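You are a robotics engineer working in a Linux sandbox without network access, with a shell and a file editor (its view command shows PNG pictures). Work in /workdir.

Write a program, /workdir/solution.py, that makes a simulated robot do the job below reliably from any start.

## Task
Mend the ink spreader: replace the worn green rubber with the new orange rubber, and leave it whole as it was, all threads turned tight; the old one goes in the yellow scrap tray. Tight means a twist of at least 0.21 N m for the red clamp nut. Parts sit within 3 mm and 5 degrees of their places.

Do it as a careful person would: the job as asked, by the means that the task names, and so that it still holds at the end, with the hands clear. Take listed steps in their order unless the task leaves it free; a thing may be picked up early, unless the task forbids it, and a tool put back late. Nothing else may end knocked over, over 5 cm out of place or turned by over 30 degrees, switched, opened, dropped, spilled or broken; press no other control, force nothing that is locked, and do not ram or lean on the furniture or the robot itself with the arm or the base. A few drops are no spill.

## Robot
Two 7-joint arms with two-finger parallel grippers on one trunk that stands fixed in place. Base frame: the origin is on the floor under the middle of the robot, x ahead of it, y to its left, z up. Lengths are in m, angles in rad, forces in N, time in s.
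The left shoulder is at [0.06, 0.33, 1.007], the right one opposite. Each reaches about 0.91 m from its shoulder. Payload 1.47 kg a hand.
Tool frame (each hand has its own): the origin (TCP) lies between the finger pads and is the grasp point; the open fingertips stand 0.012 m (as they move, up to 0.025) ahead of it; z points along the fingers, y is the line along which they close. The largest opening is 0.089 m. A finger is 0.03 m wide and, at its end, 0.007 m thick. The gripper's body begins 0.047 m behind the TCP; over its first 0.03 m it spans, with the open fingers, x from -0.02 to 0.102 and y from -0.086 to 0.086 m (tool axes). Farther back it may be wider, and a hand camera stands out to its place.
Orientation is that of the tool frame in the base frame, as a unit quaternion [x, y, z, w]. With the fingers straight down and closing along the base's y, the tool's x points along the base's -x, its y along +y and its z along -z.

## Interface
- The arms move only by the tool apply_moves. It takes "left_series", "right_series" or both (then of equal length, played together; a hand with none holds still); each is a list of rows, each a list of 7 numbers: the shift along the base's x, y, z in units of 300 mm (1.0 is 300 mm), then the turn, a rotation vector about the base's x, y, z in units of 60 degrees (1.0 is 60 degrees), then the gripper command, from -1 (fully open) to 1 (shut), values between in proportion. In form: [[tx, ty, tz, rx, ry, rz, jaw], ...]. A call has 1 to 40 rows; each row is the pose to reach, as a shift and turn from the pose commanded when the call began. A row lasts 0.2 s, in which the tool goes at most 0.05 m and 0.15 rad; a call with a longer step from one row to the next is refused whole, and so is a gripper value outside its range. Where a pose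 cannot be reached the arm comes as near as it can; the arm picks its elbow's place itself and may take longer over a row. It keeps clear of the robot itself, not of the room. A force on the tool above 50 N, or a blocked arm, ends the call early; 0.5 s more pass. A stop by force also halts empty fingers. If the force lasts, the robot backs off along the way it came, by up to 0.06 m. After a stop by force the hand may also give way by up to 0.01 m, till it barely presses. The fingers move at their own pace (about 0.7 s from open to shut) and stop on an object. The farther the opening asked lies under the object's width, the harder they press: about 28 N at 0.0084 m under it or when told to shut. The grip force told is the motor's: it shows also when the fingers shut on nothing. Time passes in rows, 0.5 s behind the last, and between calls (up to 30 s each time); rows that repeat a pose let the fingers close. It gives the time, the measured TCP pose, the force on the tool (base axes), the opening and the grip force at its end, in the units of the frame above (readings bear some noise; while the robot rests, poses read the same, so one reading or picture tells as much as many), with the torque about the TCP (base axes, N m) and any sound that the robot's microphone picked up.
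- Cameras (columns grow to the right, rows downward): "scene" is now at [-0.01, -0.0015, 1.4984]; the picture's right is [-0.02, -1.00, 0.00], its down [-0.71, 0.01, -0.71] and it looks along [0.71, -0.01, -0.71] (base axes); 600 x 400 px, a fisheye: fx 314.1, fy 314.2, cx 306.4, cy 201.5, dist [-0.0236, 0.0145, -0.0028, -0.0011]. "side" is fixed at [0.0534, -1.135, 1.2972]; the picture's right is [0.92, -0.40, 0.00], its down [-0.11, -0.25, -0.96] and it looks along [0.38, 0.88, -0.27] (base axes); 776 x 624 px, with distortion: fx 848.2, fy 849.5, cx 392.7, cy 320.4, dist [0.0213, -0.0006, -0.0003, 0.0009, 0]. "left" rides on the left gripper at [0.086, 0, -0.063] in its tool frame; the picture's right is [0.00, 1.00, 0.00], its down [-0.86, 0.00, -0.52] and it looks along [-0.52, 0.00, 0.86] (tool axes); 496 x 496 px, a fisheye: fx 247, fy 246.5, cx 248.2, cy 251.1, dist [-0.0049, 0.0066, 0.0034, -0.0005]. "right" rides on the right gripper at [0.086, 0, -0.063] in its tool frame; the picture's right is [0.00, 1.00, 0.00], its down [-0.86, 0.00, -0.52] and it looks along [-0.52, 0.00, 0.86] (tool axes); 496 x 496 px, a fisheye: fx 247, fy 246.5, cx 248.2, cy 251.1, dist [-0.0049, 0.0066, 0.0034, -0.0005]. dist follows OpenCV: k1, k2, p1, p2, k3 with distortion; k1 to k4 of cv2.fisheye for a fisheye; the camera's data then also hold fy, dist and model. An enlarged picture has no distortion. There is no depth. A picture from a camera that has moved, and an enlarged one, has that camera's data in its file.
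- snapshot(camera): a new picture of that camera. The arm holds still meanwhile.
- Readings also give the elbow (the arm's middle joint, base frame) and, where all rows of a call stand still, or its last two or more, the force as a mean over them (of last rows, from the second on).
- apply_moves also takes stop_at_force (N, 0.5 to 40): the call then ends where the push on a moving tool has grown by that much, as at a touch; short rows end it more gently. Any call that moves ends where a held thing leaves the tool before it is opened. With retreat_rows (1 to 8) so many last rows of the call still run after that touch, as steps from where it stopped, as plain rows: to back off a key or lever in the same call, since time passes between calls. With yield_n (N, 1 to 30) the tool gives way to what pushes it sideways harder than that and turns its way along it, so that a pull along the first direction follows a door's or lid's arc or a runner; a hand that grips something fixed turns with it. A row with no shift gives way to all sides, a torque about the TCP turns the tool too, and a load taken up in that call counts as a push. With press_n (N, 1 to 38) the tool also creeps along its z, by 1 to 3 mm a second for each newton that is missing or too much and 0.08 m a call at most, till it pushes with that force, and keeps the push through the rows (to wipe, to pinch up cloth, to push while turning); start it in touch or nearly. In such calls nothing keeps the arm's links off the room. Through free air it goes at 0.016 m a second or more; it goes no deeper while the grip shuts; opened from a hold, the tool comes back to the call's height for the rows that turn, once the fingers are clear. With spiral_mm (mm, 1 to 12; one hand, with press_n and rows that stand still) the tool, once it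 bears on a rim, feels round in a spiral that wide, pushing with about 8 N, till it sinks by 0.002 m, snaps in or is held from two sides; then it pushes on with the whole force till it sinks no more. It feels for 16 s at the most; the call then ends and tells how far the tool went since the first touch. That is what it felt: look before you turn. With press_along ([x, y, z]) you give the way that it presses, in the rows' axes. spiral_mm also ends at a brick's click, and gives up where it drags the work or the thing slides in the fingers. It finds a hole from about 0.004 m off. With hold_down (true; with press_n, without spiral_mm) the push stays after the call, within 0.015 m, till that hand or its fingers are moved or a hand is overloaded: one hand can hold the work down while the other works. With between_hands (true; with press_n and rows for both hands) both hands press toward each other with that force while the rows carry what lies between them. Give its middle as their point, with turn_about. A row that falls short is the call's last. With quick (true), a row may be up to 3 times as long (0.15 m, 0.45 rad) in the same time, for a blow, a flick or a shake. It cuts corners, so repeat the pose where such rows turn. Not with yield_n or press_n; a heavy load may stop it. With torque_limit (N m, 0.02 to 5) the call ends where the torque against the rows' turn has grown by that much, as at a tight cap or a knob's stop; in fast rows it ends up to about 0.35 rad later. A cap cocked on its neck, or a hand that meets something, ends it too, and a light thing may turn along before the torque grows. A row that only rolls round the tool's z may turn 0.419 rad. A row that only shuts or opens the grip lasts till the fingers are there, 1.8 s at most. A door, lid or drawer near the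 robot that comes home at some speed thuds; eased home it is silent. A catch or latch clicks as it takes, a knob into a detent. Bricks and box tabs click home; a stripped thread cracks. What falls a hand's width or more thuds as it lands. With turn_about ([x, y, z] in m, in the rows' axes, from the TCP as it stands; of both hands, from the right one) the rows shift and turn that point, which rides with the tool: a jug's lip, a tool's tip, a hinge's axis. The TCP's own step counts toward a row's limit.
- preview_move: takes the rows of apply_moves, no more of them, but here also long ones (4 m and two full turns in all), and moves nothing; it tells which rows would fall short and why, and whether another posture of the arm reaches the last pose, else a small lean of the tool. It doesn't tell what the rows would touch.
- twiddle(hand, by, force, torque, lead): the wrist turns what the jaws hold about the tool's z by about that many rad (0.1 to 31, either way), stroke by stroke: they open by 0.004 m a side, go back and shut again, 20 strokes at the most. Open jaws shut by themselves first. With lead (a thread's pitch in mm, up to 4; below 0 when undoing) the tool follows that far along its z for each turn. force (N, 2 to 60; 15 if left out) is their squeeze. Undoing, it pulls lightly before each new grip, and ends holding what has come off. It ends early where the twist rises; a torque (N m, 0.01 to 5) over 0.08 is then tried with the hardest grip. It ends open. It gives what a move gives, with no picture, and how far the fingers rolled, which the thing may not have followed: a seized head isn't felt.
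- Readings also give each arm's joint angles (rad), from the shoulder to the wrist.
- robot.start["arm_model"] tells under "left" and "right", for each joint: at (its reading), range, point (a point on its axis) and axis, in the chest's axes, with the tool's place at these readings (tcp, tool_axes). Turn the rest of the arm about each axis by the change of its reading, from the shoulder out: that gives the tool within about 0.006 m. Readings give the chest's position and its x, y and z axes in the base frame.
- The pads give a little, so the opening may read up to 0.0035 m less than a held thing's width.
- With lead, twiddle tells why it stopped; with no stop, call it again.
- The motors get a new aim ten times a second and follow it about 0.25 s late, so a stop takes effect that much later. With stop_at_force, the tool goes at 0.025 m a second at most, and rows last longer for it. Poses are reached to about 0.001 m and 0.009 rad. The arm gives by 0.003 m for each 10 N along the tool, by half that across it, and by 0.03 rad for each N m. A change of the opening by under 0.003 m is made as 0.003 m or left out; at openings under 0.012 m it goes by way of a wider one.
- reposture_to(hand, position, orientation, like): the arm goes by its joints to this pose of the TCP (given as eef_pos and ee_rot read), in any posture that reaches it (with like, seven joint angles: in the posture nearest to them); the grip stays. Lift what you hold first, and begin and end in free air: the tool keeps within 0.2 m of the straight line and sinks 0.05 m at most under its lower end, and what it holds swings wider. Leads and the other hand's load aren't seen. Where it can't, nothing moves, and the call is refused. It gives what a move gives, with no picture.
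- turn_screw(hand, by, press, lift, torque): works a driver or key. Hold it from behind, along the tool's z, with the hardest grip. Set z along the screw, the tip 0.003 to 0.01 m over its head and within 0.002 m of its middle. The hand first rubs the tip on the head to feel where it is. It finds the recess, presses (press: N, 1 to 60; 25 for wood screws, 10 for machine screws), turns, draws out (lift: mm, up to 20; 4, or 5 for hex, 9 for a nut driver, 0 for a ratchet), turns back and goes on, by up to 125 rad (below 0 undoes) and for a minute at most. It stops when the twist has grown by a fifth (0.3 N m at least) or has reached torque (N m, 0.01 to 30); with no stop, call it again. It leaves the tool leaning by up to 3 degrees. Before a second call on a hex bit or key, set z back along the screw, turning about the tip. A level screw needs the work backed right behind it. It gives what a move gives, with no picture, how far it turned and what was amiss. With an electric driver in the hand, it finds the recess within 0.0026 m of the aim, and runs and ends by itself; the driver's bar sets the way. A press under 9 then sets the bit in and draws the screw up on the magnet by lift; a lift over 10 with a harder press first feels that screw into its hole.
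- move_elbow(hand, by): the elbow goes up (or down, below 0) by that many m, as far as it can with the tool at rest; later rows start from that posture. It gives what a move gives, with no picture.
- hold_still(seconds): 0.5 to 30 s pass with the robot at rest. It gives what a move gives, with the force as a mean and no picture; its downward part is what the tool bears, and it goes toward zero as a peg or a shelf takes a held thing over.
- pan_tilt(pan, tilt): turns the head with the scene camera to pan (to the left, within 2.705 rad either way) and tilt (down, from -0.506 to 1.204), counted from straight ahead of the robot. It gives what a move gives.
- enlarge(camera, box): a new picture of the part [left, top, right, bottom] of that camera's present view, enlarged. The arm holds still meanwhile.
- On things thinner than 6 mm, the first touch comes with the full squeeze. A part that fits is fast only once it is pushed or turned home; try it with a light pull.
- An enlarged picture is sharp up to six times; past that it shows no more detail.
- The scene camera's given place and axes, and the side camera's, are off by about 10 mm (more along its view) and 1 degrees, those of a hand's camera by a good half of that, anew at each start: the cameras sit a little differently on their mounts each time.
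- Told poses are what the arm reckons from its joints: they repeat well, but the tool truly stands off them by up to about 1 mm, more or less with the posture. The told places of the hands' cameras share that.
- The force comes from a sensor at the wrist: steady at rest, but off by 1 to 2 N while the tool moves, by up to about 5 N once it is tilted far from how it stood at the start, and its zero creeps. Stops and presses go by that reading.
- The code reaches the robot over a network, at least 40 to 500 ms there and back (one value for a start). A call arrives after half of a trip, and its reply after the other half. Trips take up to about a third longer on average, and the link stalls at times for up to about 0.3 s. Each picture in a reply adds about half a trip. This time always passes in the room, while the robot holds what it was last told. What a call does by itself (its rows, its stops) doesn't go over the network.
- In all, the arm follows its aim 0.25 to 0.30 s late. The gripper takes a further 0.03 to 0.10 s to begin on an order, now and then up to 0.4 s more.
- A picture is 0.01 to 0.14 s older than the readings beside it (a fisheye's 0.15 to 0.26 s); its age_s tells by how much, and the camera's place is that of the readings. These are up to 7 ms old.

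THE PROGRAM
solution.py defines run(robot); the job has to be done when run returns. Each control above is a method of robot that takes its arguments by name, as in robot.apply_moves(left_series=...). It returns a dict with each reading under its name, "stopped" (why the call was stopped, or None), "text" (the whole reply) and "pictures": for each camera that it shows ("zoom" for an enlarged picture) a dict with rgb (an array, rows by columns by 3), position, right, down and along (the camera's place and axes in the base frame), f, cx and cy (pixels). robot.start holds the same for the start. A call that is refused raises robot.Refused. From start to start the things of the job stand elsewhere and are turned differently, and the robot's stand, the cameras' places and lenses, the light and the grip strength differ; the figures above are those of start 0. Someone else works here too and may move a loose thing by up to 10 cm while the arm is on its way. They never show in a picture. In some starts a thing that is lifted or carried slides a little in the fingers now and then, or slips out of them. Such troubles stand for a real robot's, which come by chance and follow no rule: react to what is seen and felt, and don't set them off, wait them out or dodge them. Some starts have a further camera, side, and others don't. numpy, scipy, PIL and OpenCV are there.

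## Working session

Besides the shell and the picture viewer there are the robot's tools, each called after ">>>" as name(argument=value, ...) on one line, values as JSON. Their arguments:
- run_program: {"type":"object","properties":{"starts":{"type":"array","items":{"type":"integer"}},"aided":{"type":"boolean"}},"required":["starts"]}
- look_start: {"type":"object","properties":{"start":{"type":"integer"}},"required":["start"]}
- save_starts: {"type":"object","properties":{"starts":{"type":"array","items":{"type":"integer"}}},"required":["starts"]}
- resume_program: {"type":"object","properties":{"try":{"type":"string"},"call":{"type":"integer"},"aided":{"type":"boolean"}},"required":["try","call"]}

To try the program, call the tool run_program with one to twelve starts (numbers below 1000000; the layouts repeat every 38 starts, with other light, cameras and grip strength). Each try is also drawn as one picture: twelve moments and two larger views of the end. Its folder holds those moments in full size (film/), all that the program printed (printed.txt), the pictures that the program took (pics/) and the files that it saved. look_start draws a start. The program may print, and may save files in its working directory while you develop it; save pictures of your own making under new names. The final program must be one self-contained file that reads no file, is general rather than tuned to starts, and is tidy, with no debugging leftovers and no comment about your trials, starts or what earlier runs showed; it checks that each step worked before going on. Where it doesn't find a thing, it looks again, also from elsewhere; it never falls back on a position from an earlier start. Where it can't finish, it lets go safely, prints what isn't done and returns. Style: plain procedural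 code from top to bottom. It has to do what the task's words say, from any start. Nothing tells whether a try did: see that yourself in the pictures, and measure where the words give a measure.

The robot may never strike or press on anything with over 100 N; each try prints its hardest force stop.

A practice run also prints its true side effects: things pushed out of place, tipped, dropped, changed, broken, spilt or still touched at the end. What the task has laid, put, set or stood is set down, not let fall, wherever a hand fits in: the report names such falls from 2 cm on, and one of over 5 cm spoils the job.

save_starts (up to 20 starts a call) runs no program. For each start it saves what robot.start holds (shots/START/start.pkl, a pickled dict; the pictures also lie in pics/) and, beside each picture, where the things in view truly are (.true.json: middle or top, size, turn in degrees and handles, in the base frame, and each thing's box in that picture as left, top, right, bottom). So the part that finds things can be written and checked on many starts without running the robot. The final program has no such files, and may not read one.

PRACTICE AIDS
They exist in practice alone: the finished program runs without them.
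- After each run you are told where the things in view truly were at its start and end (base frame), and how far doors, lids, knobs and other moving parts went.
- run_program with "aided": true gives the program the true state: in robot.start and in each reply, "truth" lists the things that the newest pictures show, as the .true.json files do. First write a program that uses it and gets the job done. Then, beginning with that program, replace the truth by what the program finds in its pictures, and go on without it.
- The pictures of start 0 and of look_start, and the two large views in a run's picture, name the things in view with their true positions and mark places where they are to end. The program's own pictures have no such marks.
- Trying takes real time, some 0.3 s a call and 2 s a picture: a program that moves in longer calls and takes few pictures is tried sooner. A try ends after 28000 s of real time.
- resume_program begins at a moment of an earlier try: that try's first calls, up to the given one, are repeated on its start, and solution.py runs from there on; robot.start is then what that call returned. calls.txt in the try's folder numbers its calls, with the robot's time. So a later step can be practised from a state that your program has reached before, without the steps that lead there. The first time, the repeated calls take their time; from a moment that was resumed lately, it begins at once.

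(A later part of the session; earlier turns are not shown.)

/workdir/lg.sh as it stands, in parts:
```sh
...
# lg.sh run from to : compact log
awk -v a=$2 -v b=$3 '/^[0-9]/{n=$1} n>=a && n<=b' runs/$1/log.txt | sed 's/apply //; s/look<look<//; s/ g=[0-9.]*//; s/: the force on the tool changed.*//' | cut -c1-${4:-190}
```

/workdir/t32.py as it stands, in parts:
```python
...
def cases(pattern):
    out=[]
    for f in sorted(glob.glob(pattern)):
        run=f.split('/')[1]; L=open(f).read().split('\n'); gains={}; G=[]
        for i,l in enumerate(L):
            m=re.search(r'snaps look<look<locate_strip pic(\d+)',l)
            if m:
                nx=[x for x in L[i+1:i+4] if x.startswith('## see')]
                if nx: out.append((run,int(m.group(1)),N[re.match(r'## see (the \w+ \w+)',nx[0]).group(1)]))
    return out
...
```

```bash
cd /workdir; c() { sed 's/apply //; s/look<look<//; s/ g=[0-9.]*//; s/ T=\[[^]]*\]//; s/ q=\[[^]]*\]//; s/: the force on the tool.*//' | cut -c1-200; }; sed -n '/FUZZ drop/,$p' runs/035_start831/log.txt | grep -v 'travel<\|release<\|snaps' | head -90 | c
```

```text
## FUZZ drop the worn rubber 0.0607
210 arrive<carry_strip<move_strip r t=363.9 p=[0.478, 0.0119, 0.9201] yaw=-93.2 pit=3.0 F=[-0.9, -0.1, 0.8] w=0.0106
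## PRINT Trouble: the worn rubber slipped from the fingers.
      truth: old [0.478, 0.083, 0.882] -93/77
## tray [ 0.556  -0.198   0.0436] 0.8097
## band 18 False False
220 sweep<locate_strip<grip_strip r t=393.9 p=[0.5088, 0.0961, 0.9007] yaw=-94.0 pit=-0.2 F=[0.1, 0.1, 0.0] w=0.0
221 sweep<locate_strip<grip_strip r t=398.8 p=[0.4471, 0.1002, 0.9006] yaw=-94.0 pit=-0.1 F=[0.2, -0.1, -0.2] w=0.0
222 sweep<locate_strip<grip_strip r t=399.7 p=[0.4469, 0.0998, 0.9441] yaw=-94.0 pit=-0.1 F=[0.0, 0.0, -0.6] w=0.0
      truth: old [0.443, 0.085, 0.854] -93/180
## see the worn rubber 0.6739 [ 0.4399  0.0891  3.0615  0.867  -0.0105  0.0001] [0.4722 0.4028 0.8889 0.5    0.5    0.5   ]
## see the worn rubber 0.8354 [0.4335 0.0843 3.1003 0.8591 0.0009 0.0001] [0.6806 0.8472 1.     0.9722 1.     1.    ]
## see the worn rubber 0.8381 [0.4339 0.0854 3.0992 0.8589 0.0017 0.    ] [0.8194 0.9167 1.     1.     1.     0.9583]
229 hold_ rest<take_hold<grip_strip r t=418.1 p=[0.4469, 0.1527, 0.9035] yaw=87.6 pit=-0.2 F=[-0.1, -0.2, -0.1] w=0.0624
230 take_hold<grip_strip<take_strip r t=420.4 p=[0.4461, 0.1523, 0.8785] yaw=87.6 pit=-0.1 F=[0.0, 0.0, 1.2] w=0.0624 !! stopped in row 7 (right hand)
231 take_hold<grip_strip<take_strip r t=421.9 p=[0.4469, 0.1522, 0.8782] yaw=87.4 pit=-0.1 F=[-0.6, -0.1, 0.9] w=0.062 !! stopped in row 1 (right hand)
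## blocked the worn rubber -0.0680
## see the worn rubber 0.8380 [0.434  0.0853 3.0989 0.8589 0.0025 0.    ] [0.8056 0.8472 1.     1.     1.     1.    ]
238 hold_ rest<take_hold<grip_strip r t=430.3 p=[0.4448, 0.1198, 0.9037] yaw=87.4 pit=-0.1 F=[0.2, -0.2, -0.2] w=0.0624
239 take_hold<grip_strip<take_strip r t=432.6 p=[0.4454, 0.1199, 0.8785] yaw=87.4 pit=-0.2 F=[0.1, 0.0, 1.3] w=0.0624 !! stopped in row 7 (right hand)
240 take_hold<grip_strip<take_strip r t=433.8 p=[0.4454, 0.12, 0.8785] yaw=87.4 pit=-0.2 F=[-0.5, 0.0, 1.5] w=0.0624 !! stopped in row 1 (right hand)
## blocked the worn rubber -0.0350
## see the worn rubber 0.8402 [0.434  0.0853 3.0991 0.8589 0.0006 0.    ] [0.8472 0.8333 1.     1.     1.     0.9167]
247 hold_ rest<take_hold<grip_strip r t=442.2 p=[0.4476, 0.1807, 0.9031] yaw=87.4 pit=-0.2 F=[0.2, 0.1, -0.1] w=0.0624
248 take_hold<grip_strip<take_strip r t=443.8 p=[0.4484, 0.181, 0.8963] yaw=87.6 pit=-0.3 F=[0.0, 0.0, -0.3] w=0.0624 !! stopped in row 4 (right hand)
249 take_hold<grip_strip<take_strip r t=445.0 p=[0.4477, 0.1812, 0.8953] yaw=87.6 pit=-0.2 F=[0.2, -0.1, -0.1] w=0.0624 !! stopped in row 3 (right hand)
## blocked the worn rubber -0.0960
      truth: holder [0.528, 0.094, 0.868] -95/0; bar [0.55, 0.092, 0.876] -95/0
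## see the worn rubber 0.8372 [0.4341 0.0854 3.0992 0.8589 0.0018 0.    ] [0.8333 0.9028 1.     1.     1.     0.875 ]
256 hold_ rest<take_hold<grip_strip r t=455.6 p=[0.4392, -0.0108, 0.9045] yaw=87.6 pit=-0.2 F=[0.2, -0.2, 0.2] w=0.0624
257 take_hold<grip_strip<take_strip r t=458.0 p=[0.4399, -0.0108, 0.8786] yaw=87.6 pit=-0.2 F=[0.2, -0.4, 1.5] w=0.0624 !! stopped in row 7 (right hand)
258 take_hold<grip_strip<take_strip r t=459.2 p=[0.4402, -0.0108, 0.8785] yaw=87.5 pit=-0.3 F=[0.2, 0.0, 1.4] w=0.0624 !! stopped in row 1 (right hand)
## blocked the worn rubber 0.0960
## see the worn rubber 0.8375 [0.4341 0.0852 3.0988 0.8589 0.0034 0.    ] [0.8056 0.875  1.     0.9722 0.9583 0.875 ]
266 sweep<make_room<grip_strip r t=476.6 p=[0.4883, 0.0976, 0.8866] yaw=-94.3 pit=-0.2 F=[0.0, -0.2, -0.2] w=0.0
267 sweep<make_room<grip_strip r t=479.4 p=[0.5167, 0.0954, 0.8864] yaw=-94.3 pit=-0.2 F=[-1.1, -0.4, 0.8] w=0.0
268 sweep<make_room<grip_strip r t=480.5 p=[0.5164, 0.0952, 0.9448] yaw=-94.3 pit=-0.1 F=[0.1, 0.1, -0.2] w=0.0
      truth: holder [0.55, 0.093, 0.868] -94/0; bar [0.572, 0.091, 0.876] -94/0
## holder [ 0.4538  0.09   -0.0349] 0.4330 [ 0.4537  0.093  -0.0365] [0.8472 0.8611 0.5556 0.7778 0.4167 0.4583]
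## holder [ 0.4508  0.075  -0.0349] 0.4804 [ 0.4496  0.0776 -0.0441] [0.8889 0.9306 0.6667 1.     0.2917 0.5   ]
## holder [ 0.5108  0.0915 -0.0349] 0.3937 [ 0.5116  0.0927 -0.0601] [0.4722 0.9583 0.1667 0.6944 0.5417 0.625 ]
## holder [ 0.4478  0.075  -0.0349] 0.4879 [ 0.4465  0.0756 -0.0475] [0.7083 0.8472 0.6667 0.9444 0.25   0.5   ]
## holder [ 0.4373 -0.0525 -1.3265] 0.1050 [ 0.487  -0.0157 -0.9057] [   nan    nan    nan 0.3611    nan    nan]
## holder [ 0.4523  0.081  -0.0349] 0.4751 [ 0.4507  0.0822 -0.0444] [0.875  0.75   0.9444 1.     0.375  0.4167]
## holder [ 0.4553  0.0765 -0.0349] 0.4843 [ 0.4541  0.0784 -0.0334] [0.6111 0.7083 0.5556 0.7778 0.1667 0.3333]
## PRINT Trouble: the fingers did not get round the worn rubber.
## tray [ 0.556  -0.198   0.0436] 0.8118
## see the worn rubber 0.8318 [0.4341 0.0852 3.0998 0.8589 0.0004 0.    ] [0.8194 0.8194 1.     1.     1.     0.9583]
290 hold_ rest<take_hold<grip_strip r t=531.6 p=[0.4458, 0.1532, 0.9039] yaw=87.7 pit=0.2 F=[0.3, 0.5, -0.1] w=0.062
291 take_hold<grip_strip<take_strip r t=534.0 p=[0.4456, 0.1528, 0.8774] yaw=87.8 pit=0.3 F=[0.1, -0.4, 0.6] w=0.062 !! stopped in row 7 (right hand)
292 take_hold<grip_strip<take_strip r t=535.5 p=[0.4457, 0.1529, 0.8774] yaw=87.7 pit=0.2 F=[-0.2, -0.2, 0.6] w=0.062 !! stopped in row 1 (right hand)
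## blocked the worn rubber -0.0680
## see the worn rubber 0.8293 [ 0.4339  0.0854  3.0988  0.859  -0.0001  0.    ] [0.8472 0.9722 1.     1.     1.     0.9583]
299 hold_ rest<take_hold<grip_strip r t=543.5 p=[0.4445, 0.1198, 0.9038] yaw=87.7 pit=0.1 F=[0.2, 0.2, 0.0] w=0.062
300 take_hold<grip_strip<take_strip r t=545.9 p=[0.4448, 0.1203, 0.8774] yaw=87.7 pit=0.1 F=[0.0, 0.0, 0.6] w=0.062 !! stopped in row 7 (right hand)
301 take_hold<grip_strip<take_strip r t=547.1 p=[0.4449, 0.1203, 0.8774] yaw=87.7 pit=0.1 F=[0.0, -0.2, 0.7] w=0.062 !! stopped in row 1 (right hand)
## blocked the worn rubber -0.0350
## see the worn rubber 0.8307 [ 0.4339  0.0854  3.099   0.859  -0.0002  0.    ] [0.8472 0.9306 1.     1.     1.     0.9583]
308 hold_ rest<take_hold<grip_strip r t=555.2 p=[0.4471, 0.1812, 0.904] yaw=87.7 pit=0.1 F=[0.4, -0.2, -0.3] w=0.062
309 take_hold<grip_strip<take_strip r t=557.5 p=[0.4466, 0.1806, 0.8774] yaw=87.7 pit=0.1 F=[0.0, -0.1, 0.4] w=0.0624 !! stopped in row 7 (right hand)
310 take_hold<grip_strip<take_strip r t=558.8 p=[0.4468, 0.1809, 0.8774] yaw=87.9 pit=0.1 F=[-0.1, -0.3, 0.5] w=0.0624 !! stopped in row 1 (right hand)
## blocked the worn rubber -0.0960
## see the worn rubber 0.8291 [0.4337 0.0854 3.0989 0.8591 0.0001 0.    ] [0.8611 0.8194 1.     1.     1.     1.    ]
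317 hold_ rest<take_hold<grip_strip r t=567.4 p=[0.4382, -0.0105, 0.9038] yaw=87.7 pit=0.2 F=[0.1, 0.1, 0.0] w=0.0624
318 take_hold<grip_strip<take_strip r t=569.8 p=[0.4391, -0.0106, 0.8774] yaw=87.9 pit=0.1 F=[0.6, 0.0, 0.3] w=0.0624 !! stopped in row 7 (right hand)
319 take_hold<grip_strip<take_strip r t=570.9 p=[0.4391, -0.0106, 0.8774] yaw=87.9 pit=0.2 F=[0.4, 0.0, 0.1] w=0.0624 !! stopped in row 1 (right hand)
## blocked the worn rubber 0.0960
## see the worn rubber 0.8332 [ 0.4338  0.0855  3.0987  0.8591 -0.0001  0.    ] [0.875  0.8194 1.     1.     1.     0.9583]
327 sweep<make_room<grip_strip r t=588.3 p=[0.4881, 0.0979, 0.8869] yaw=-93.9 pit=0.0 F=[0.3, -0.1, -0.2] w=0.0
328 sweep<make_room<grip_strip r t=591.0 p=[0.5167, 0.0954, 0.8874] yaw=-94.0 pit=0.1 F=[0.4, -0.2, 0.1] w=0.0
329 sweep<make_room<grip_strip r t=592.2 p=[0.5154, 0.0961, 0.9447] yaw=-93.9 pit=0.1 F=[0.1, -0.2, -0.4] w=0.0
## holder [ 0.4538  0.09   -0.0349] 0.4319 [ 0.4537  0.0895 -0.0455] [0.7361 0.8194 0.4167 0.8889 0.375  0.4583]
## holder [ 0.4508  0.075  -0.0349] 0.4811 [ 0.4495  0.0778 -0.0441] [0.8611 0.9028 0.6667 1.     0.2917 0.5833]
## holder [ 0.5108  0.093  -0.0698] 0.3961 [ 0.5114  0.0928 -0.0597] [0.4722 0.9028 0.1667 0.8611 0.5417 0.5   ]
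## holder [ 0.4478  0.075  -0.0349] 0.4847 [ 0.4464  0.0757 -0.0469] [0.7222 0.75   0.4444 0.8056 0.3333 0.625 ]
## holder [ 0.4313 -0.0525 -1.3614] 0.1202 [ 0.4313 -0.0525 -1.3614] [nan nan nan nan nan nan]
## holder [ 0.4508  0.081  -0.0349] 0.4739 [ 0.4507  0.0824 -0.0431] [0.8611 0.8472 0.8889 1.     0.4583 0.25  ]
## holder [ 0.4553  0.0765 -0.0349] 0.4831 [ 0.4534  0.078  -0.0315] [0.5278 0.6806 0.75   0.9444 0.0833 0.375 ]
## PRINT Trouble: the fingers did not get round the worn rubber.
## tray [ 0.556  -0.196   0.0436] 0.8082
## see the worn rubber 0.8370 [0.434  0.0857 3.0987 0.8591 0.0019 0.    ] [0.8472 0.9167 1.     0.9444 1.     0.875 ]
351 hold_ rest<take_hold<grip_strip r t=643.9 p=[0.4463, 0.1533, 0.9046] yaw=87.4 pit=0.3 F=[0.3, -0.2, -0.1] w=0.062
352 take_hold<grip_strip<take_strip r t=646.2 p=[0.4467, 0.1528, 0.8778] yaw=87.6 pit=0.2 F=[0.1, -0.1, 0.9] w=0.062 !! stopped in row 7 (right hand)
353 take_hold<grip_strip<take_strip r t=647.4 p=[0.4467, 0.1528, 0.8779] yaw=87.6 pit=0.2 F=[-0.1, 0.1, 0.9] w=0.062 !! stopped in row 1 (right hand)
## blocked the worn rubber -0.0680
## see the worn rubber 0.8252 [0.4339 0.0854 3.0989 0.8589 0.0044 0.    ] [0.8611 0.8889 1.     0.9444 1.     0.875 ]
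360 hold_ rest<take_hold<grip_strip r t=655.2 p=[0.4447, 0.1195, 0.9038] yaw=87.6 pit=0.2 F=[0.7, -0.1, -0.2] w=0.062
361 take_hold<grip_strip<take_strip r t=657.5 p=[0.4454, 0.1198, 0.8777] yaw=87.6 pit=0.2 F=[0.2, -0.1, 0.8] w=0.062 !! stopped in row 7 (right hand)
362 take_hold<grip_strip<take_strip r t=658.7 p=[0.4454, 0.1198, 0.8777] yaw=87.6 pit=0.2 F=[-0.3, -0.5, 0.8] w=0.0624 !! stopped in row 1 (right hand)
## blocked the worn rubber -0.0350
```

```bash
cd /workdir && cp solution_034.py solution.py && ls && wc -l src/*.py solution.py && diff -r src src_034 | head -30
```

```text
S.py
__pycache__
after.sh
build.py
build.sh
cal007.pkl
cal_test.py
cands.pkl
e1.py
e2.py
e3.py
e4.py
e5.py
hover.pkl
layouts.pkl
layouts.txt
lg.sh
lv.py
mkstate.py
mont.py
pics
runs
shots
solution.py
solution_034.py
src
src_034
src_old1
src_old2
src_old3
start0
sub.py
sv.py
t1.py
t10.py
t11.py
t12.py
t13.py
t14.py
t15.py
t16.py
t17.py
t18.py
t19.py
t2.py
t20.py
t21.py
t22.py
t23.py
t24.py
t25.py
t26.py
t3.py
t30.py
t31.py
t32.py
t33.py
t34.py
t35.py
t36.py
t37.py
t38.out
t38.py
t39.py
t4.py
t40.py
t41.py
t5.py
t6.py
t7.py
t8.py
t9.py
undefined.py
vis.py
viz
xlib.py
   420 src/a_base.py
   167 src/a_edges.py
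   229 src/b_prep.py
   356 src/c_strips.py
   256 src/d_nuts.py
    56 src/dev_head.py
    70 src/e_main.py
    40 src/fuzz.py
    18 src/fuzz_old.py
     9 src/state.py
    82 src/x1.py
    37 src/x2.py
    16 src/x3.py
    33 src/x4.py
    23 src/x5.py
    16 src/x6.py
    15 src/x7.py
  1473 solution.py
  3316 total
diff -r src/fuzz.py src_034/fuzz.py
33,40d32
< _put_strip_on = put_strip_on
< def put_strip_on(hand, job, strip):
<     if FUZZ_STOP == 'scrap': raise _End()
<     _put_strip_on(hand, job, strip)
< _look2 = look
< def look(hand, box=None):
<     if _N[0] > FUZZ_CAP: raise _End()
<     return _look2(hand, box)
```

```bash
cd /workdir && cat src/a_base.py
```

```text
"""Mend the ink spreader: swap the worn green rubber for the new orange one.

A flat part's pose is [x, y, yaw]: the point midway between its two holes (or studs) and
the bearing of its back, which for the holder is the side of the handle. A strip (the bar or
a rubber) has a lie: its pose, the height of its upper face, and its slopes to the left and to the back.
Each hand works at its own end of the spreader. The record "job" holds where things were last seen.
"""
from contextlib import suppress
from itertools import product

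import cv2
import numpy as np
from scipy.optimize import least_squares
from scipy.spatial.transform import Rotation

# The spreader's build (m). Each hand corrects these heights by one touch.
BENCH = 0.85
RUBBER_THICK, BAR_THICK, NUT_THICK = 0.009, 0.008, 0.013
PLATE_TOP = BENCH + 0.008
RUBBER_TOP = PLATE_TOP + RUBBER_THICK
BAR_TOP = RUBBER_TOP + BAR_THICK
NUT_TOP = BAR_TOP + NUT_THICK
STUD_TOP = BENCH + 0.037
HANDLE_TOP = BENCH + 0.022
STOCK_TOP = BENCH + 0.025
TRAY_FLOOR, TRAY_RIM = BENCH + 0.004, BENCH + 0.025
STUD = 0.072                # a stud's distance from the middle
HALF_LENGTH = 0.110
HOLE_RADIUS, STUD_RADIUS, CHAMFER = 0.0045, 0.004, 0.0009
NUT_WIDTH = 0.031
WOOD = np.array([1.155, 1.0, 0.844])    # the handle's hue in ordinary light
LEAD = 0.00125 / (2 * np.pi)    # thread advance per rad
THREAD = 0.0076                 # a nut's way from the start of the thread to its seat

# The flat parts: how far their edges lie to the back of the line through their holes, the height of
# their underside in the spreader, and how faint their outline may be beside a stronger edge (the
# worn rubber's stains must not count).
PLATE = {'name': 'the holder', 'colour': 'steel', 'front': -0.015, 'back': 0.015, 'holes': (STUD, -STUD),
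         'thick': PLATE_TOP - BENCH, 'seat': BENCH, 'faintest': 0.35}
BAR = dict(PLATE, name='the clamp bar', front=-0.013, back=0.013, thick=BAR_THICK, seat=RUBBER_TOP)
NEW = dict(PLATE, name='the new rubber', colour='orange', front=-0.033, thick=RUBBER_THICK, seat=PLATE_TOP)
OLD = dict(NEW, name='the worn rubber', colour='green', faintest=0.99)

# The robot.
FULL_OPEN = 0.0888
CAMERA_PLACE = np.array([0.086, 0.0, -0.063])
CAMERA_AXES = np.array([[0.0, 1.0, 0.0], [-0.85604, 0.0, -0.51691], [-0.51691, 0.0, 0.85604]])
UP = np.array([0.0, 0.0, 1.0])
ELBOW_UP = [0.3, -0.35, -0.3, 2.2, -0.1, 1.3, 0.0]      # an arm's joint angles while it waits

# The way of working.
GRIP = 0.068                    # a strip is gripped this far from its middle,
SPARE_GRIPS = (0.035, 0.096, -0.096)    # or this far, where something is in the fingers' way
ASKEW = 0.08                    # rad; a strip that leans more is laid flat before it is used
NUT_GRIP = 0.003                # the fingertips stay this far above a nut's underside
CARRY = STUD_TOP + 0.008        # the underside of what is carried just clears the studs
NOSE_UP = 0.06                  # rad; a carried strip's free end is raised, as it may droop on the way
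PARK_LEFT, PARK_BACK = 0.085, 0.06      # the nuts wait beside the handle, the bar on it
STROKE = 5.5                    # rad that one hand turns at a time
INNER, OUTER = np.radians([190, 272])   # between these yaws a hand is clear of the other at OUTER
AIMS = np.array([(0, 0), (15, 0), (-8, 13), (-8, -13), (8, 13), (8, -13), (-15, 0)]) / 10000   # tried round a stud
TIGHT, TIGHT_ENOUGH = 0.33, 0.26        # N m, both with a margin over the 0.21 asked for


class Failed(Exception):
    """A step could not be done."""


# ---------------------------------------------------------------- geometry

def spot(pose, left=0.0, back=0.0, z=0.0):
    """The point that lies so far to the left and to the back of a pose, at height z."""
    c, s = np.cos(pose[2]), np.sin(pose[2])
    x, y = pose[0] + back * c - left * s, pose[1] + back * s + left * c
    return np.stack(np.broadcast_arrays(x, y, z), -1)


def back_of(pose, point):
    """How far a point lies to the back of a pose."""
    return (point[0] - pose[0]) * np.cos(pose[2]) + (point[1] - pose[1]) * np.sin(pose[2])


def pose_between(right, left):
    """The pose of a part from the places of its right and left hole."""
    return np.array([(right[0] + left[0]) / 2, (right[1] + left[1]) / 2,
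                     np.arctan2(right[0] - left[0], left[1] - right[1])])


def level(pose, z):
    """The lie of a strip that lies level at a pose, its upper face at height z."""
    return np.r_[pose[:3], z, 0.0, 0.0]


def wrap(angle):
    return (angle + np.pi) % (2 * np.pi) - np.pi


def gap(a, b):
    """Level distance between two points or poses."""
    return float(np.hypot(a[0] - b[0], a[1] - b[1]))


def at_height(point, z):
    return np.asarray(point, float)[..., :3] * [1, 1, 0] + UP * z


# ---------------------------------------------------------------- arms

def orientation(yaw, pitch=0.0):
    """Fingers down, turned by yaw; pitch raises the camera's side."""
    return Rotation.from_euler('ZY', [yaw, np.pi + pitch])


def new_hand(robot, name):
    """A hand's record: what it was last told, its last reading, its calibration and its load.

    "undone" is how far above its seat the hand's nut is, or None while it is off the thread.
    """
    hand = {'robot': robot, 'name': name, 'side': 1 if name == 'left' else -1,
            'reply': robot.start, 'width': FULL_OPEN, 'yaw': 0.0, 'pitch': 0.0,
            'load': None, 'mount': np.zeros(7), 'gains': np.ones(3), 'shifts': [], 'rise': 0.0, 'unloaded': 0.0,
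            'nut': 'the %s nut' % name, 'undone': 0.0}
    hand['shoulder'] = np.array([0.06, 0.33 * hand['side'], 1.007])
    if reading(hand, 'joint angles')[6] > 0:    # the wrist is wound the other way round
        hand['yaw'] = hand['side'] * 2 * np.pi
    take_present_pose(hand)
    return hand


def reading(hand, what):
    return np.array(hand['reply'][hand['name'] + '_' + what], float)


def take_present_pose(hand):
    """Go on from where the hand is, after a call that did not end where it was sent."""
    hand['pos'] = reading(hand, 'eef_pos')
    hand['rot'] = Rotation.from_quat(reading(hand, 'ee_rot'))
    x_axis = hand['rot'].as_matrix()[:, 0]
    hand['yaw'] += wrap(np.arctan2(-x_axis[1], -x_axis[0]) - hand['yaw'])


def row(shift, turn, width):
    return [float(v) for v in (*(np.asarray(shift) / 0.3), *(np.asarray(turn) / (np.pi / 3)),
                               1 - 2 * width / FULL_OPEN)]


def play(hand, rows, **options):
    """Run rows, and make sure that what the hand carries is still in it."""
    hand['reply'] = hand['robot'].apply_moves(**{hand['name'] + '_series': rows}, **options)
    if hand['load'] and not holds(hand, hand['load']['width']):
        raise Failed('%s slipped from the fingers' % hand['load']['name'])
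    return hand['reply']['stopped']


def move(hand, pos=None, yaw=None, pitch=None, width=None, step=0.045, guard=None, pause=0):
    """Go straight to a pose. With guard (N) it ends at a touch. Returns whether it got there."""
    pos = hand['pos'] if pos is None else np.asarray(pos, float)
    yaw = hand['yaw'] if yaw is None else yaw
    pitch = hand['pitch'] if pitch is None else pitch
    if abs(yaw - hand['yaw']) > 3.0 and not move(hand, (pos + hand['pos']) / 2, (yaw + hand['yaw']) / 2,
                                                 pitch, width, step, guard):
        return False
    hand['width'] = hand['width'] if width is None else width
    shift = pos - hand['pos']
    turn = (orientation(yaw, pitch) * hand['rot'].inv()).as_rotvec()
    options = {'stop_at_force': guard} if guard else {}
    if not guard and hand['width'] > 0 and np.linalg.norm(turn) > 0.5:
        options['quick'] = True
    turn_step = 0.3 if 'quick' in options else 0.14
    count = int(np.ceil(max(np.linalg.norm(shift) / step, np.linalg.norm(turn) / turn_step, 1)))
    count = min(count, 40 - pause)
    rows = [row(shift * k / count, turn * k / count, hand['width']) for k in range(1, count + 1)]
    stopped = play(hand, rows + rows[-1:] * pause, **options)
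    start = hand['pos']
    hand.update(pos=pos, yaw=yaw, pitch=pitch, rot=orientation(yaw, pitch))
    now = reading(hand, 'eef_pos')
    if stopped and guard and np.linalg.norm(turn) < 0.02 and shift.any():
        hand['pos'] = start + shift * ((now - start) @ shift) / (shift @ shift)
    elif stopped or np.linalg.norm(now - pos) > 0.008:
        take_present_pose(hand)
        return False
    return not stopped


def arrive(hand, pos, yaw, pitch, **options):
    """Go straight to a pose and come to rest there."""
    if not move(hand, pos, yaw, pitch, pause=2, **options):
        raise Failed('the %s hand cannot get to its place' % hand['name'])


def lift_to(hand, z, **options):
    return move(hand, at_height(hand['pos'], z), **options)


def set_jaws(hand, width):
    """Open to a width, or shut hard with 0. Returns the opening that results."""
    move(hand, width=width)
    return float(reading(hand, 'width'))


def holds(hand, width):
    return abs(reading(hand, 'width') - width) < 0.005 and reading(hand, 'grasp_force') > 5


def settle(hand, pos, yaw, pitch=0.0):
    """Go to a pose and take out what the arm falls short of it."""
    move(hand, pos, yaw, pitch, pause=2)
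    for _ in range(4):
        short = at_height(pos - reading(hand, 'eef_pos'), 0)
        turn = (orientation(yaw, pitch) * Rotation.from_quat(reading(hand, 'ee_rot')).inv()).as_rotvec()[2]
        if np.linalg.norm(short) < 0.0006 and abs(turn) < 0.005:
            break
        move(hand, hand['pos'] + np.clip(short, -0.001, 0.001) * 0.7,
             hand['yaw'] + np.clip(turn, -0.01, 0.01) * 0.7, pause=1)


def rest(hand):
    """Hold still. Returns the upward force on the tool and the torque about it."""
    hand['reply'] = hand['robot'].hold_still(seconds=0.5)
    return float(reading(hand, 'wrist_force')[2]), reading(hand, 'torque')


def facing(hand, pose):
    """The hand's yaw for working at its end of a part: jaws across it, camera over its middle."""
    middle = hand['side'] * np.radians(165)
    return middle + wrap(pose[2] + hand['side'] * np.pi / 2 - middle)


def tool_height(hand, tips, width):
    """The TCP height that puts the fingertips at a height; they reach out as they close."""
    ahead = np.interp(width, [0.0, 0.02, 0.03, 0.04, 0.05, 0.06, 0.07, 0.089],
                      [0.0248, 0.0258, 0.0254, 0.0246, 0.0232, 0.0216, 0.0194, 0.012])
    return tips + ahead + hand['rise']


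def reach_limit(z):
    """How far from its shoulder, measured level, an upright tool can work at height z."""
    return 0.076 + np.sqrt(0.642 ** 2 - (z + 0.247 - 1.007) ** 2)


def in_reach(hand, pos):
    """The nearest point to pos at the same height that the upright tool reaches."""
    share = min(1.0, reach_limit(pos[2]) / gap(pos, hand['shoulder']))
    return at_height(hand['shoulder'] + (np.asarray(pos) - hand['shoulder']) * share, pos[2])


def travel(hand, pos, yaw, width=None, height=BENCH + 0.095):
    """Go over the things on the bench to a pose above them, and come to rest there."""
    pos = in_reach(hand, pos)
    if gap(pos, hand['pos']) > 0.004 and hand['pos'][2] < min(height, pos[2]) - 0.002:
        move(hand, in_reach(hand, at_height(hand['pos'], min(height, pos[2]))))
    arrive(hand, pos, yaw, 0.0, width=width)


def stand_by(hand):
    """Rise and wait on the hand's own side, out of the other's way, with the shoulder unwound."""
    place, yaw = np.array([0.44, 0.37 * hand['side'], BENCH + 0.18]), hand['side'] * np.pi
    if np.linalg.norm(hand['pos'] - place) > 0.01:
        travel(hand, place, yaw)
    if abs(reading(hand, 'joint angles')[0]) > 0.8:
        with suppress(hand['robot'].Refused):
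            hand['reply'] = hand['robot'].reposture_to(hand=hand['name'], position=place.tolist(), like=ELBOW_UP,
                                                       orientation=orientation(yaw).as_quat().tolist())
            take_present_pose(hand)


# ---------------------------------------------------------------- cameras

def mounted(told, mount):
    """A camera with its mount's shift, turn and focal error taken out."""
    return dict(told, place=told['place'] + mount[:3] @ told['axes'],
                axes=Rotation.from_rotvec(mount[3:6]).as_matrix() @ told['axes'],
                f=told['f'] * (1 + mount[6]), fy=told['fy'] * (1 + mount[6]))


def look(hand, box=None):
    """A picture of the resting hand's camera, placed in the frame of that arm's readings."""
    if box is None:
        picture = hand['robot'].snapshot(camera=hand['name'])['pictures'][hand['name']]
    else:
        picture = hand['robot'].enlarge(camera=hand['name'], box=box)['pictures']['zoom']
    axes = np.array([picture['right'], picture['down'], picture['along']])
    tool_axes = axes.T @ CAMERA_AXES
    tool_place = np.array(picture['position']) - tool_axes @ CAMERA_PLACE
    hand['shifts'].append(tool_place - reading(hand, 'eef_pos'))
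    shift = np.median(hand['shifts'][-9:], axis=0)
    fisheye = picture.get('model') == 'fisheye'
    corner = 0.5 if fisheye else 0.0    # the fisheye's centre is counted from the first pixel's corner
    told = {'rgb': (picture['rgb'] * hand['gains']).astype(np.float32), 'place': picture['position'] - shift,
            'axes': axes, 'f': picture['f'], 'fy': picture.get('fy', picture['f']),
            'cx': picture['cx'] - corner, 'cy': picture['cy'] - corner,
            'dist': picture['dist'] if fisheye else None,
            'tool_place': tool_place - shift, 'tool_axes': tool_axes}
    return dict(mounted(told, hand['mount']), told=told)


def project(view, points):
    """The pixels at which points are seen."""
    ray = (np.asarray(points) - view['place']) @ view['axes'].T
    if view['dist'] is None:
        scale = 1 / np.maximum(ray[..., 2], 1e-6)
    else:
        radius = np.hypot(ray[..., 0], ray[..., 1]) + 1e-12
        angle = np.arctan2(radius, ray[..., 2])
        scale = angle * np.polyval([*view['dist'][::-1], 1], angle ** 2) / radius
    return np.stack([view['cx'] + view['f'] * scale * ray[..., 0],
                     view['cy'] + view['fy'] * scale * ray[..., 1]], -1)


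def colours(view, points):
    """The colours seen at a two-dimensional array of points; black outside the picture."""
    pixels = project(view, points).astype(np.float32)
    return cv2.remap(view['rgb'], pixels[..., 0], pixels[..., 1], cv2.INTER_LINEAR)


def plane_grid(centre, z, half, cell):
    """A level square of points: rows run along x, columns along y."""
    steps = np.arange(-round(half / cell), round(half / cell) + 1) * cell
    return spot([centre[0], centre[1], 0.0], steps[None, :], steps[:, None], z)


def ramp(value, low, high):
    return np.clip((value - low) / (high - low), 0, 1)


def colour_match(rgb, colour):
    """How well each pixel has a part's colour, from 0 to 1."""
    r, g, b = rgb[..., 0], rgb[..., 1], rgb[..., 2]
    if colour == 'red':
        return ramp((r - g - np.maximum(g - b, (b - g) / 2)) / (r + 25), 0.08, 0.2)
    if colour == 'green':
        return ramp((g - np.maximum(r, b)) / (g + 25), 0.02, 0.1)
    if colour == 'steel':
        return ramp(np.ptp(rgb, axis=-1) / (g + 25), 0.4, 0.25) * ramp(g, 25, 50)
    warmth = (r - b) / (r + 25)
    yellowness = (g - b) / np.maximum(r - b, 1)
    if colour == 'orange':
        return ramp(warmth, 0.25, 0.4) * ramp(yellowness, 0.1, 0.25) * ramp(r, 70, 110)
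    if colour == 'yellow':
        return ramp(warmth, 0.18, 0.3) * ramp(yellowness, 0.52, 0.66)
    return ramp(warmth, 0.04, 0.14) * ramp(warmth, 0.6, 0.5) * ramp(yellowness, 0.1, 0.3) * ramp(r, 50, 80)


def find_patch(view, colour, size, z, centre, half, turn=np.pi / 2):
    """The best rectangle (length, width) of a colour at a height: (pose of its middle, score)."""
    cell = 0.002
    grid = plane_grid(centre, z, half, cell)
    match = colour_match(colours(view, grid), colour).astype(np.float32)
    kernel_grid = plane_grid([0, 0], 0, np.hypot(*size) / 2 + 0.02, cell)
    best, best_score = None, -1.0
    for yaw in np.arange(-turn, turn, np.radians(2.5)):
        back = kernel_grid[..., 0] * np.cos(yaw) + kernel_grid[..., 1] * np.sin(yaw)
        left = kernel_grid[..., 1] * np.cos(yaw) - kernel_grid[..., 0] * np.sin(yaw)
        outside = np.maximum(abs(left) - size[0] / 2, abs(back) - size[1] / 2)
        inner, border = outside < 0, (outside >= 0) & (outside < 0.016)
        kernel = (inner / inner.sum() - border / border.sum()).astype(np.float32)
        score = cv2.filter2D(match, -1, kernel, borderType=cv2.BORDER_CONSTANT)
        peak = np.unravel_index(score.argmax(), score.shape)
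        if score[peak] > best_score:
            best, best_score = np.array([*grid[peak][:2], yaw]), float(score[peak])
    return best, best_score


def nut_hole(view, point):
    """The middle of the hole in a nut's upper face, from a point near it; None if not seen."""
    point = np.array(point, float)
    for _ in range(3):
        grid = plane_grid(point, point[2], 0.011, 0.00025)
        radius = np.linalg.norm(grid - point, axis=-1)
        rgb = colours(view, grid)
        red = rgb[..., 0] - (rgb[..., 1] + rgb[..., 2]) / 2
        face = np.median(red[(radius > 0.0065) & (radius < 0.010)])
        hole = np.percentile(red[radius < 0.0045], 50)
        weight = ramp((face - red) / max(face - hole, 8), 0.25, 0.75) * (radius < 0.0075)
        if weight.sum() < 100:
            return None
        point = (grid * weight[..., None]).sum((0, 1)) / weight.sum()
    diameter = 2 * np.sqrt(weight.sum() / np.pi) * 0.00025
    return point if 0.0068 < diameter < 0.011 else None


def find_nuts(view, z, centre, half):
    """The middles of the red nuts whose upper faces lie at about that height, best first."""
    grid = plane_grid(centre, z, half + 0.02, 0.001)
    rgb = colours(view, grid)
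    match = colour_match(rgb, 'red')
    brightest = cv2.dilate(rgb[..., 0] * match, np.ones((21, 21), np.uint8))
    match = match * ramp(rgb[..., 0] / (brightest + 1), 0.35, 0.55)
    radius = np.linalg.norm(plane_grid([0, 0], 0, 0.022, 0.001), axis=-1)
    face, hole, around = (radius > 0.006) & (radius < 0.0145), radius < 0.003, (radius > 0.018) & (radius < 0.022)
    kernel = face / face.sum() - 0.4 * hole / hole.sum() - 0.5 * around / around.sum()
    score = cv2.filter2D(match, -1, kernel.astype(np.float32), borderType=cv2.BORDER_CONSTANT)
    nuts = []
    while score.max() > 0.48:
        peak = grid[np.unravel_index(score.argmax(), score.shape)]
        score[np.linalg.norm(grid - peak, axis=-1) < 0.025] = 0
        middle, quality = nut_hole(view, peak), 1.0
        if middle is None:
            middle, quality = nut_face(view, peak, 0.005)
        if quality > 0.45:
            nuts.append(middle)
    return nuts


def handle_colours(view, pose):
    return colours(view, plane_grid(spot(pose, 0, 0.052), HANDLE_TOP, 0.02, 0.002))


def find_whole_spreader(view, centre, half):
    """The pose of the assembled spreader from its two nuts and the handle behind them."""
    nuts = sorted(find_nuts(view, NUT_TOP, centre, half), key=lambda nut: nut[1])
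    best, best_share = None, 0.3
    for i, right in enumerate(nuts):
        for left in nuts[i + 1:]:
            if abs(gap(right, left) - 2 * STUD) < 0.016:
                pose = pose_between(right, left)
                share = colour_match(handle_colours(view, pose), 'wood').mean()
                if share > best_share:
                    best, best_share = pose, share
    return best
```

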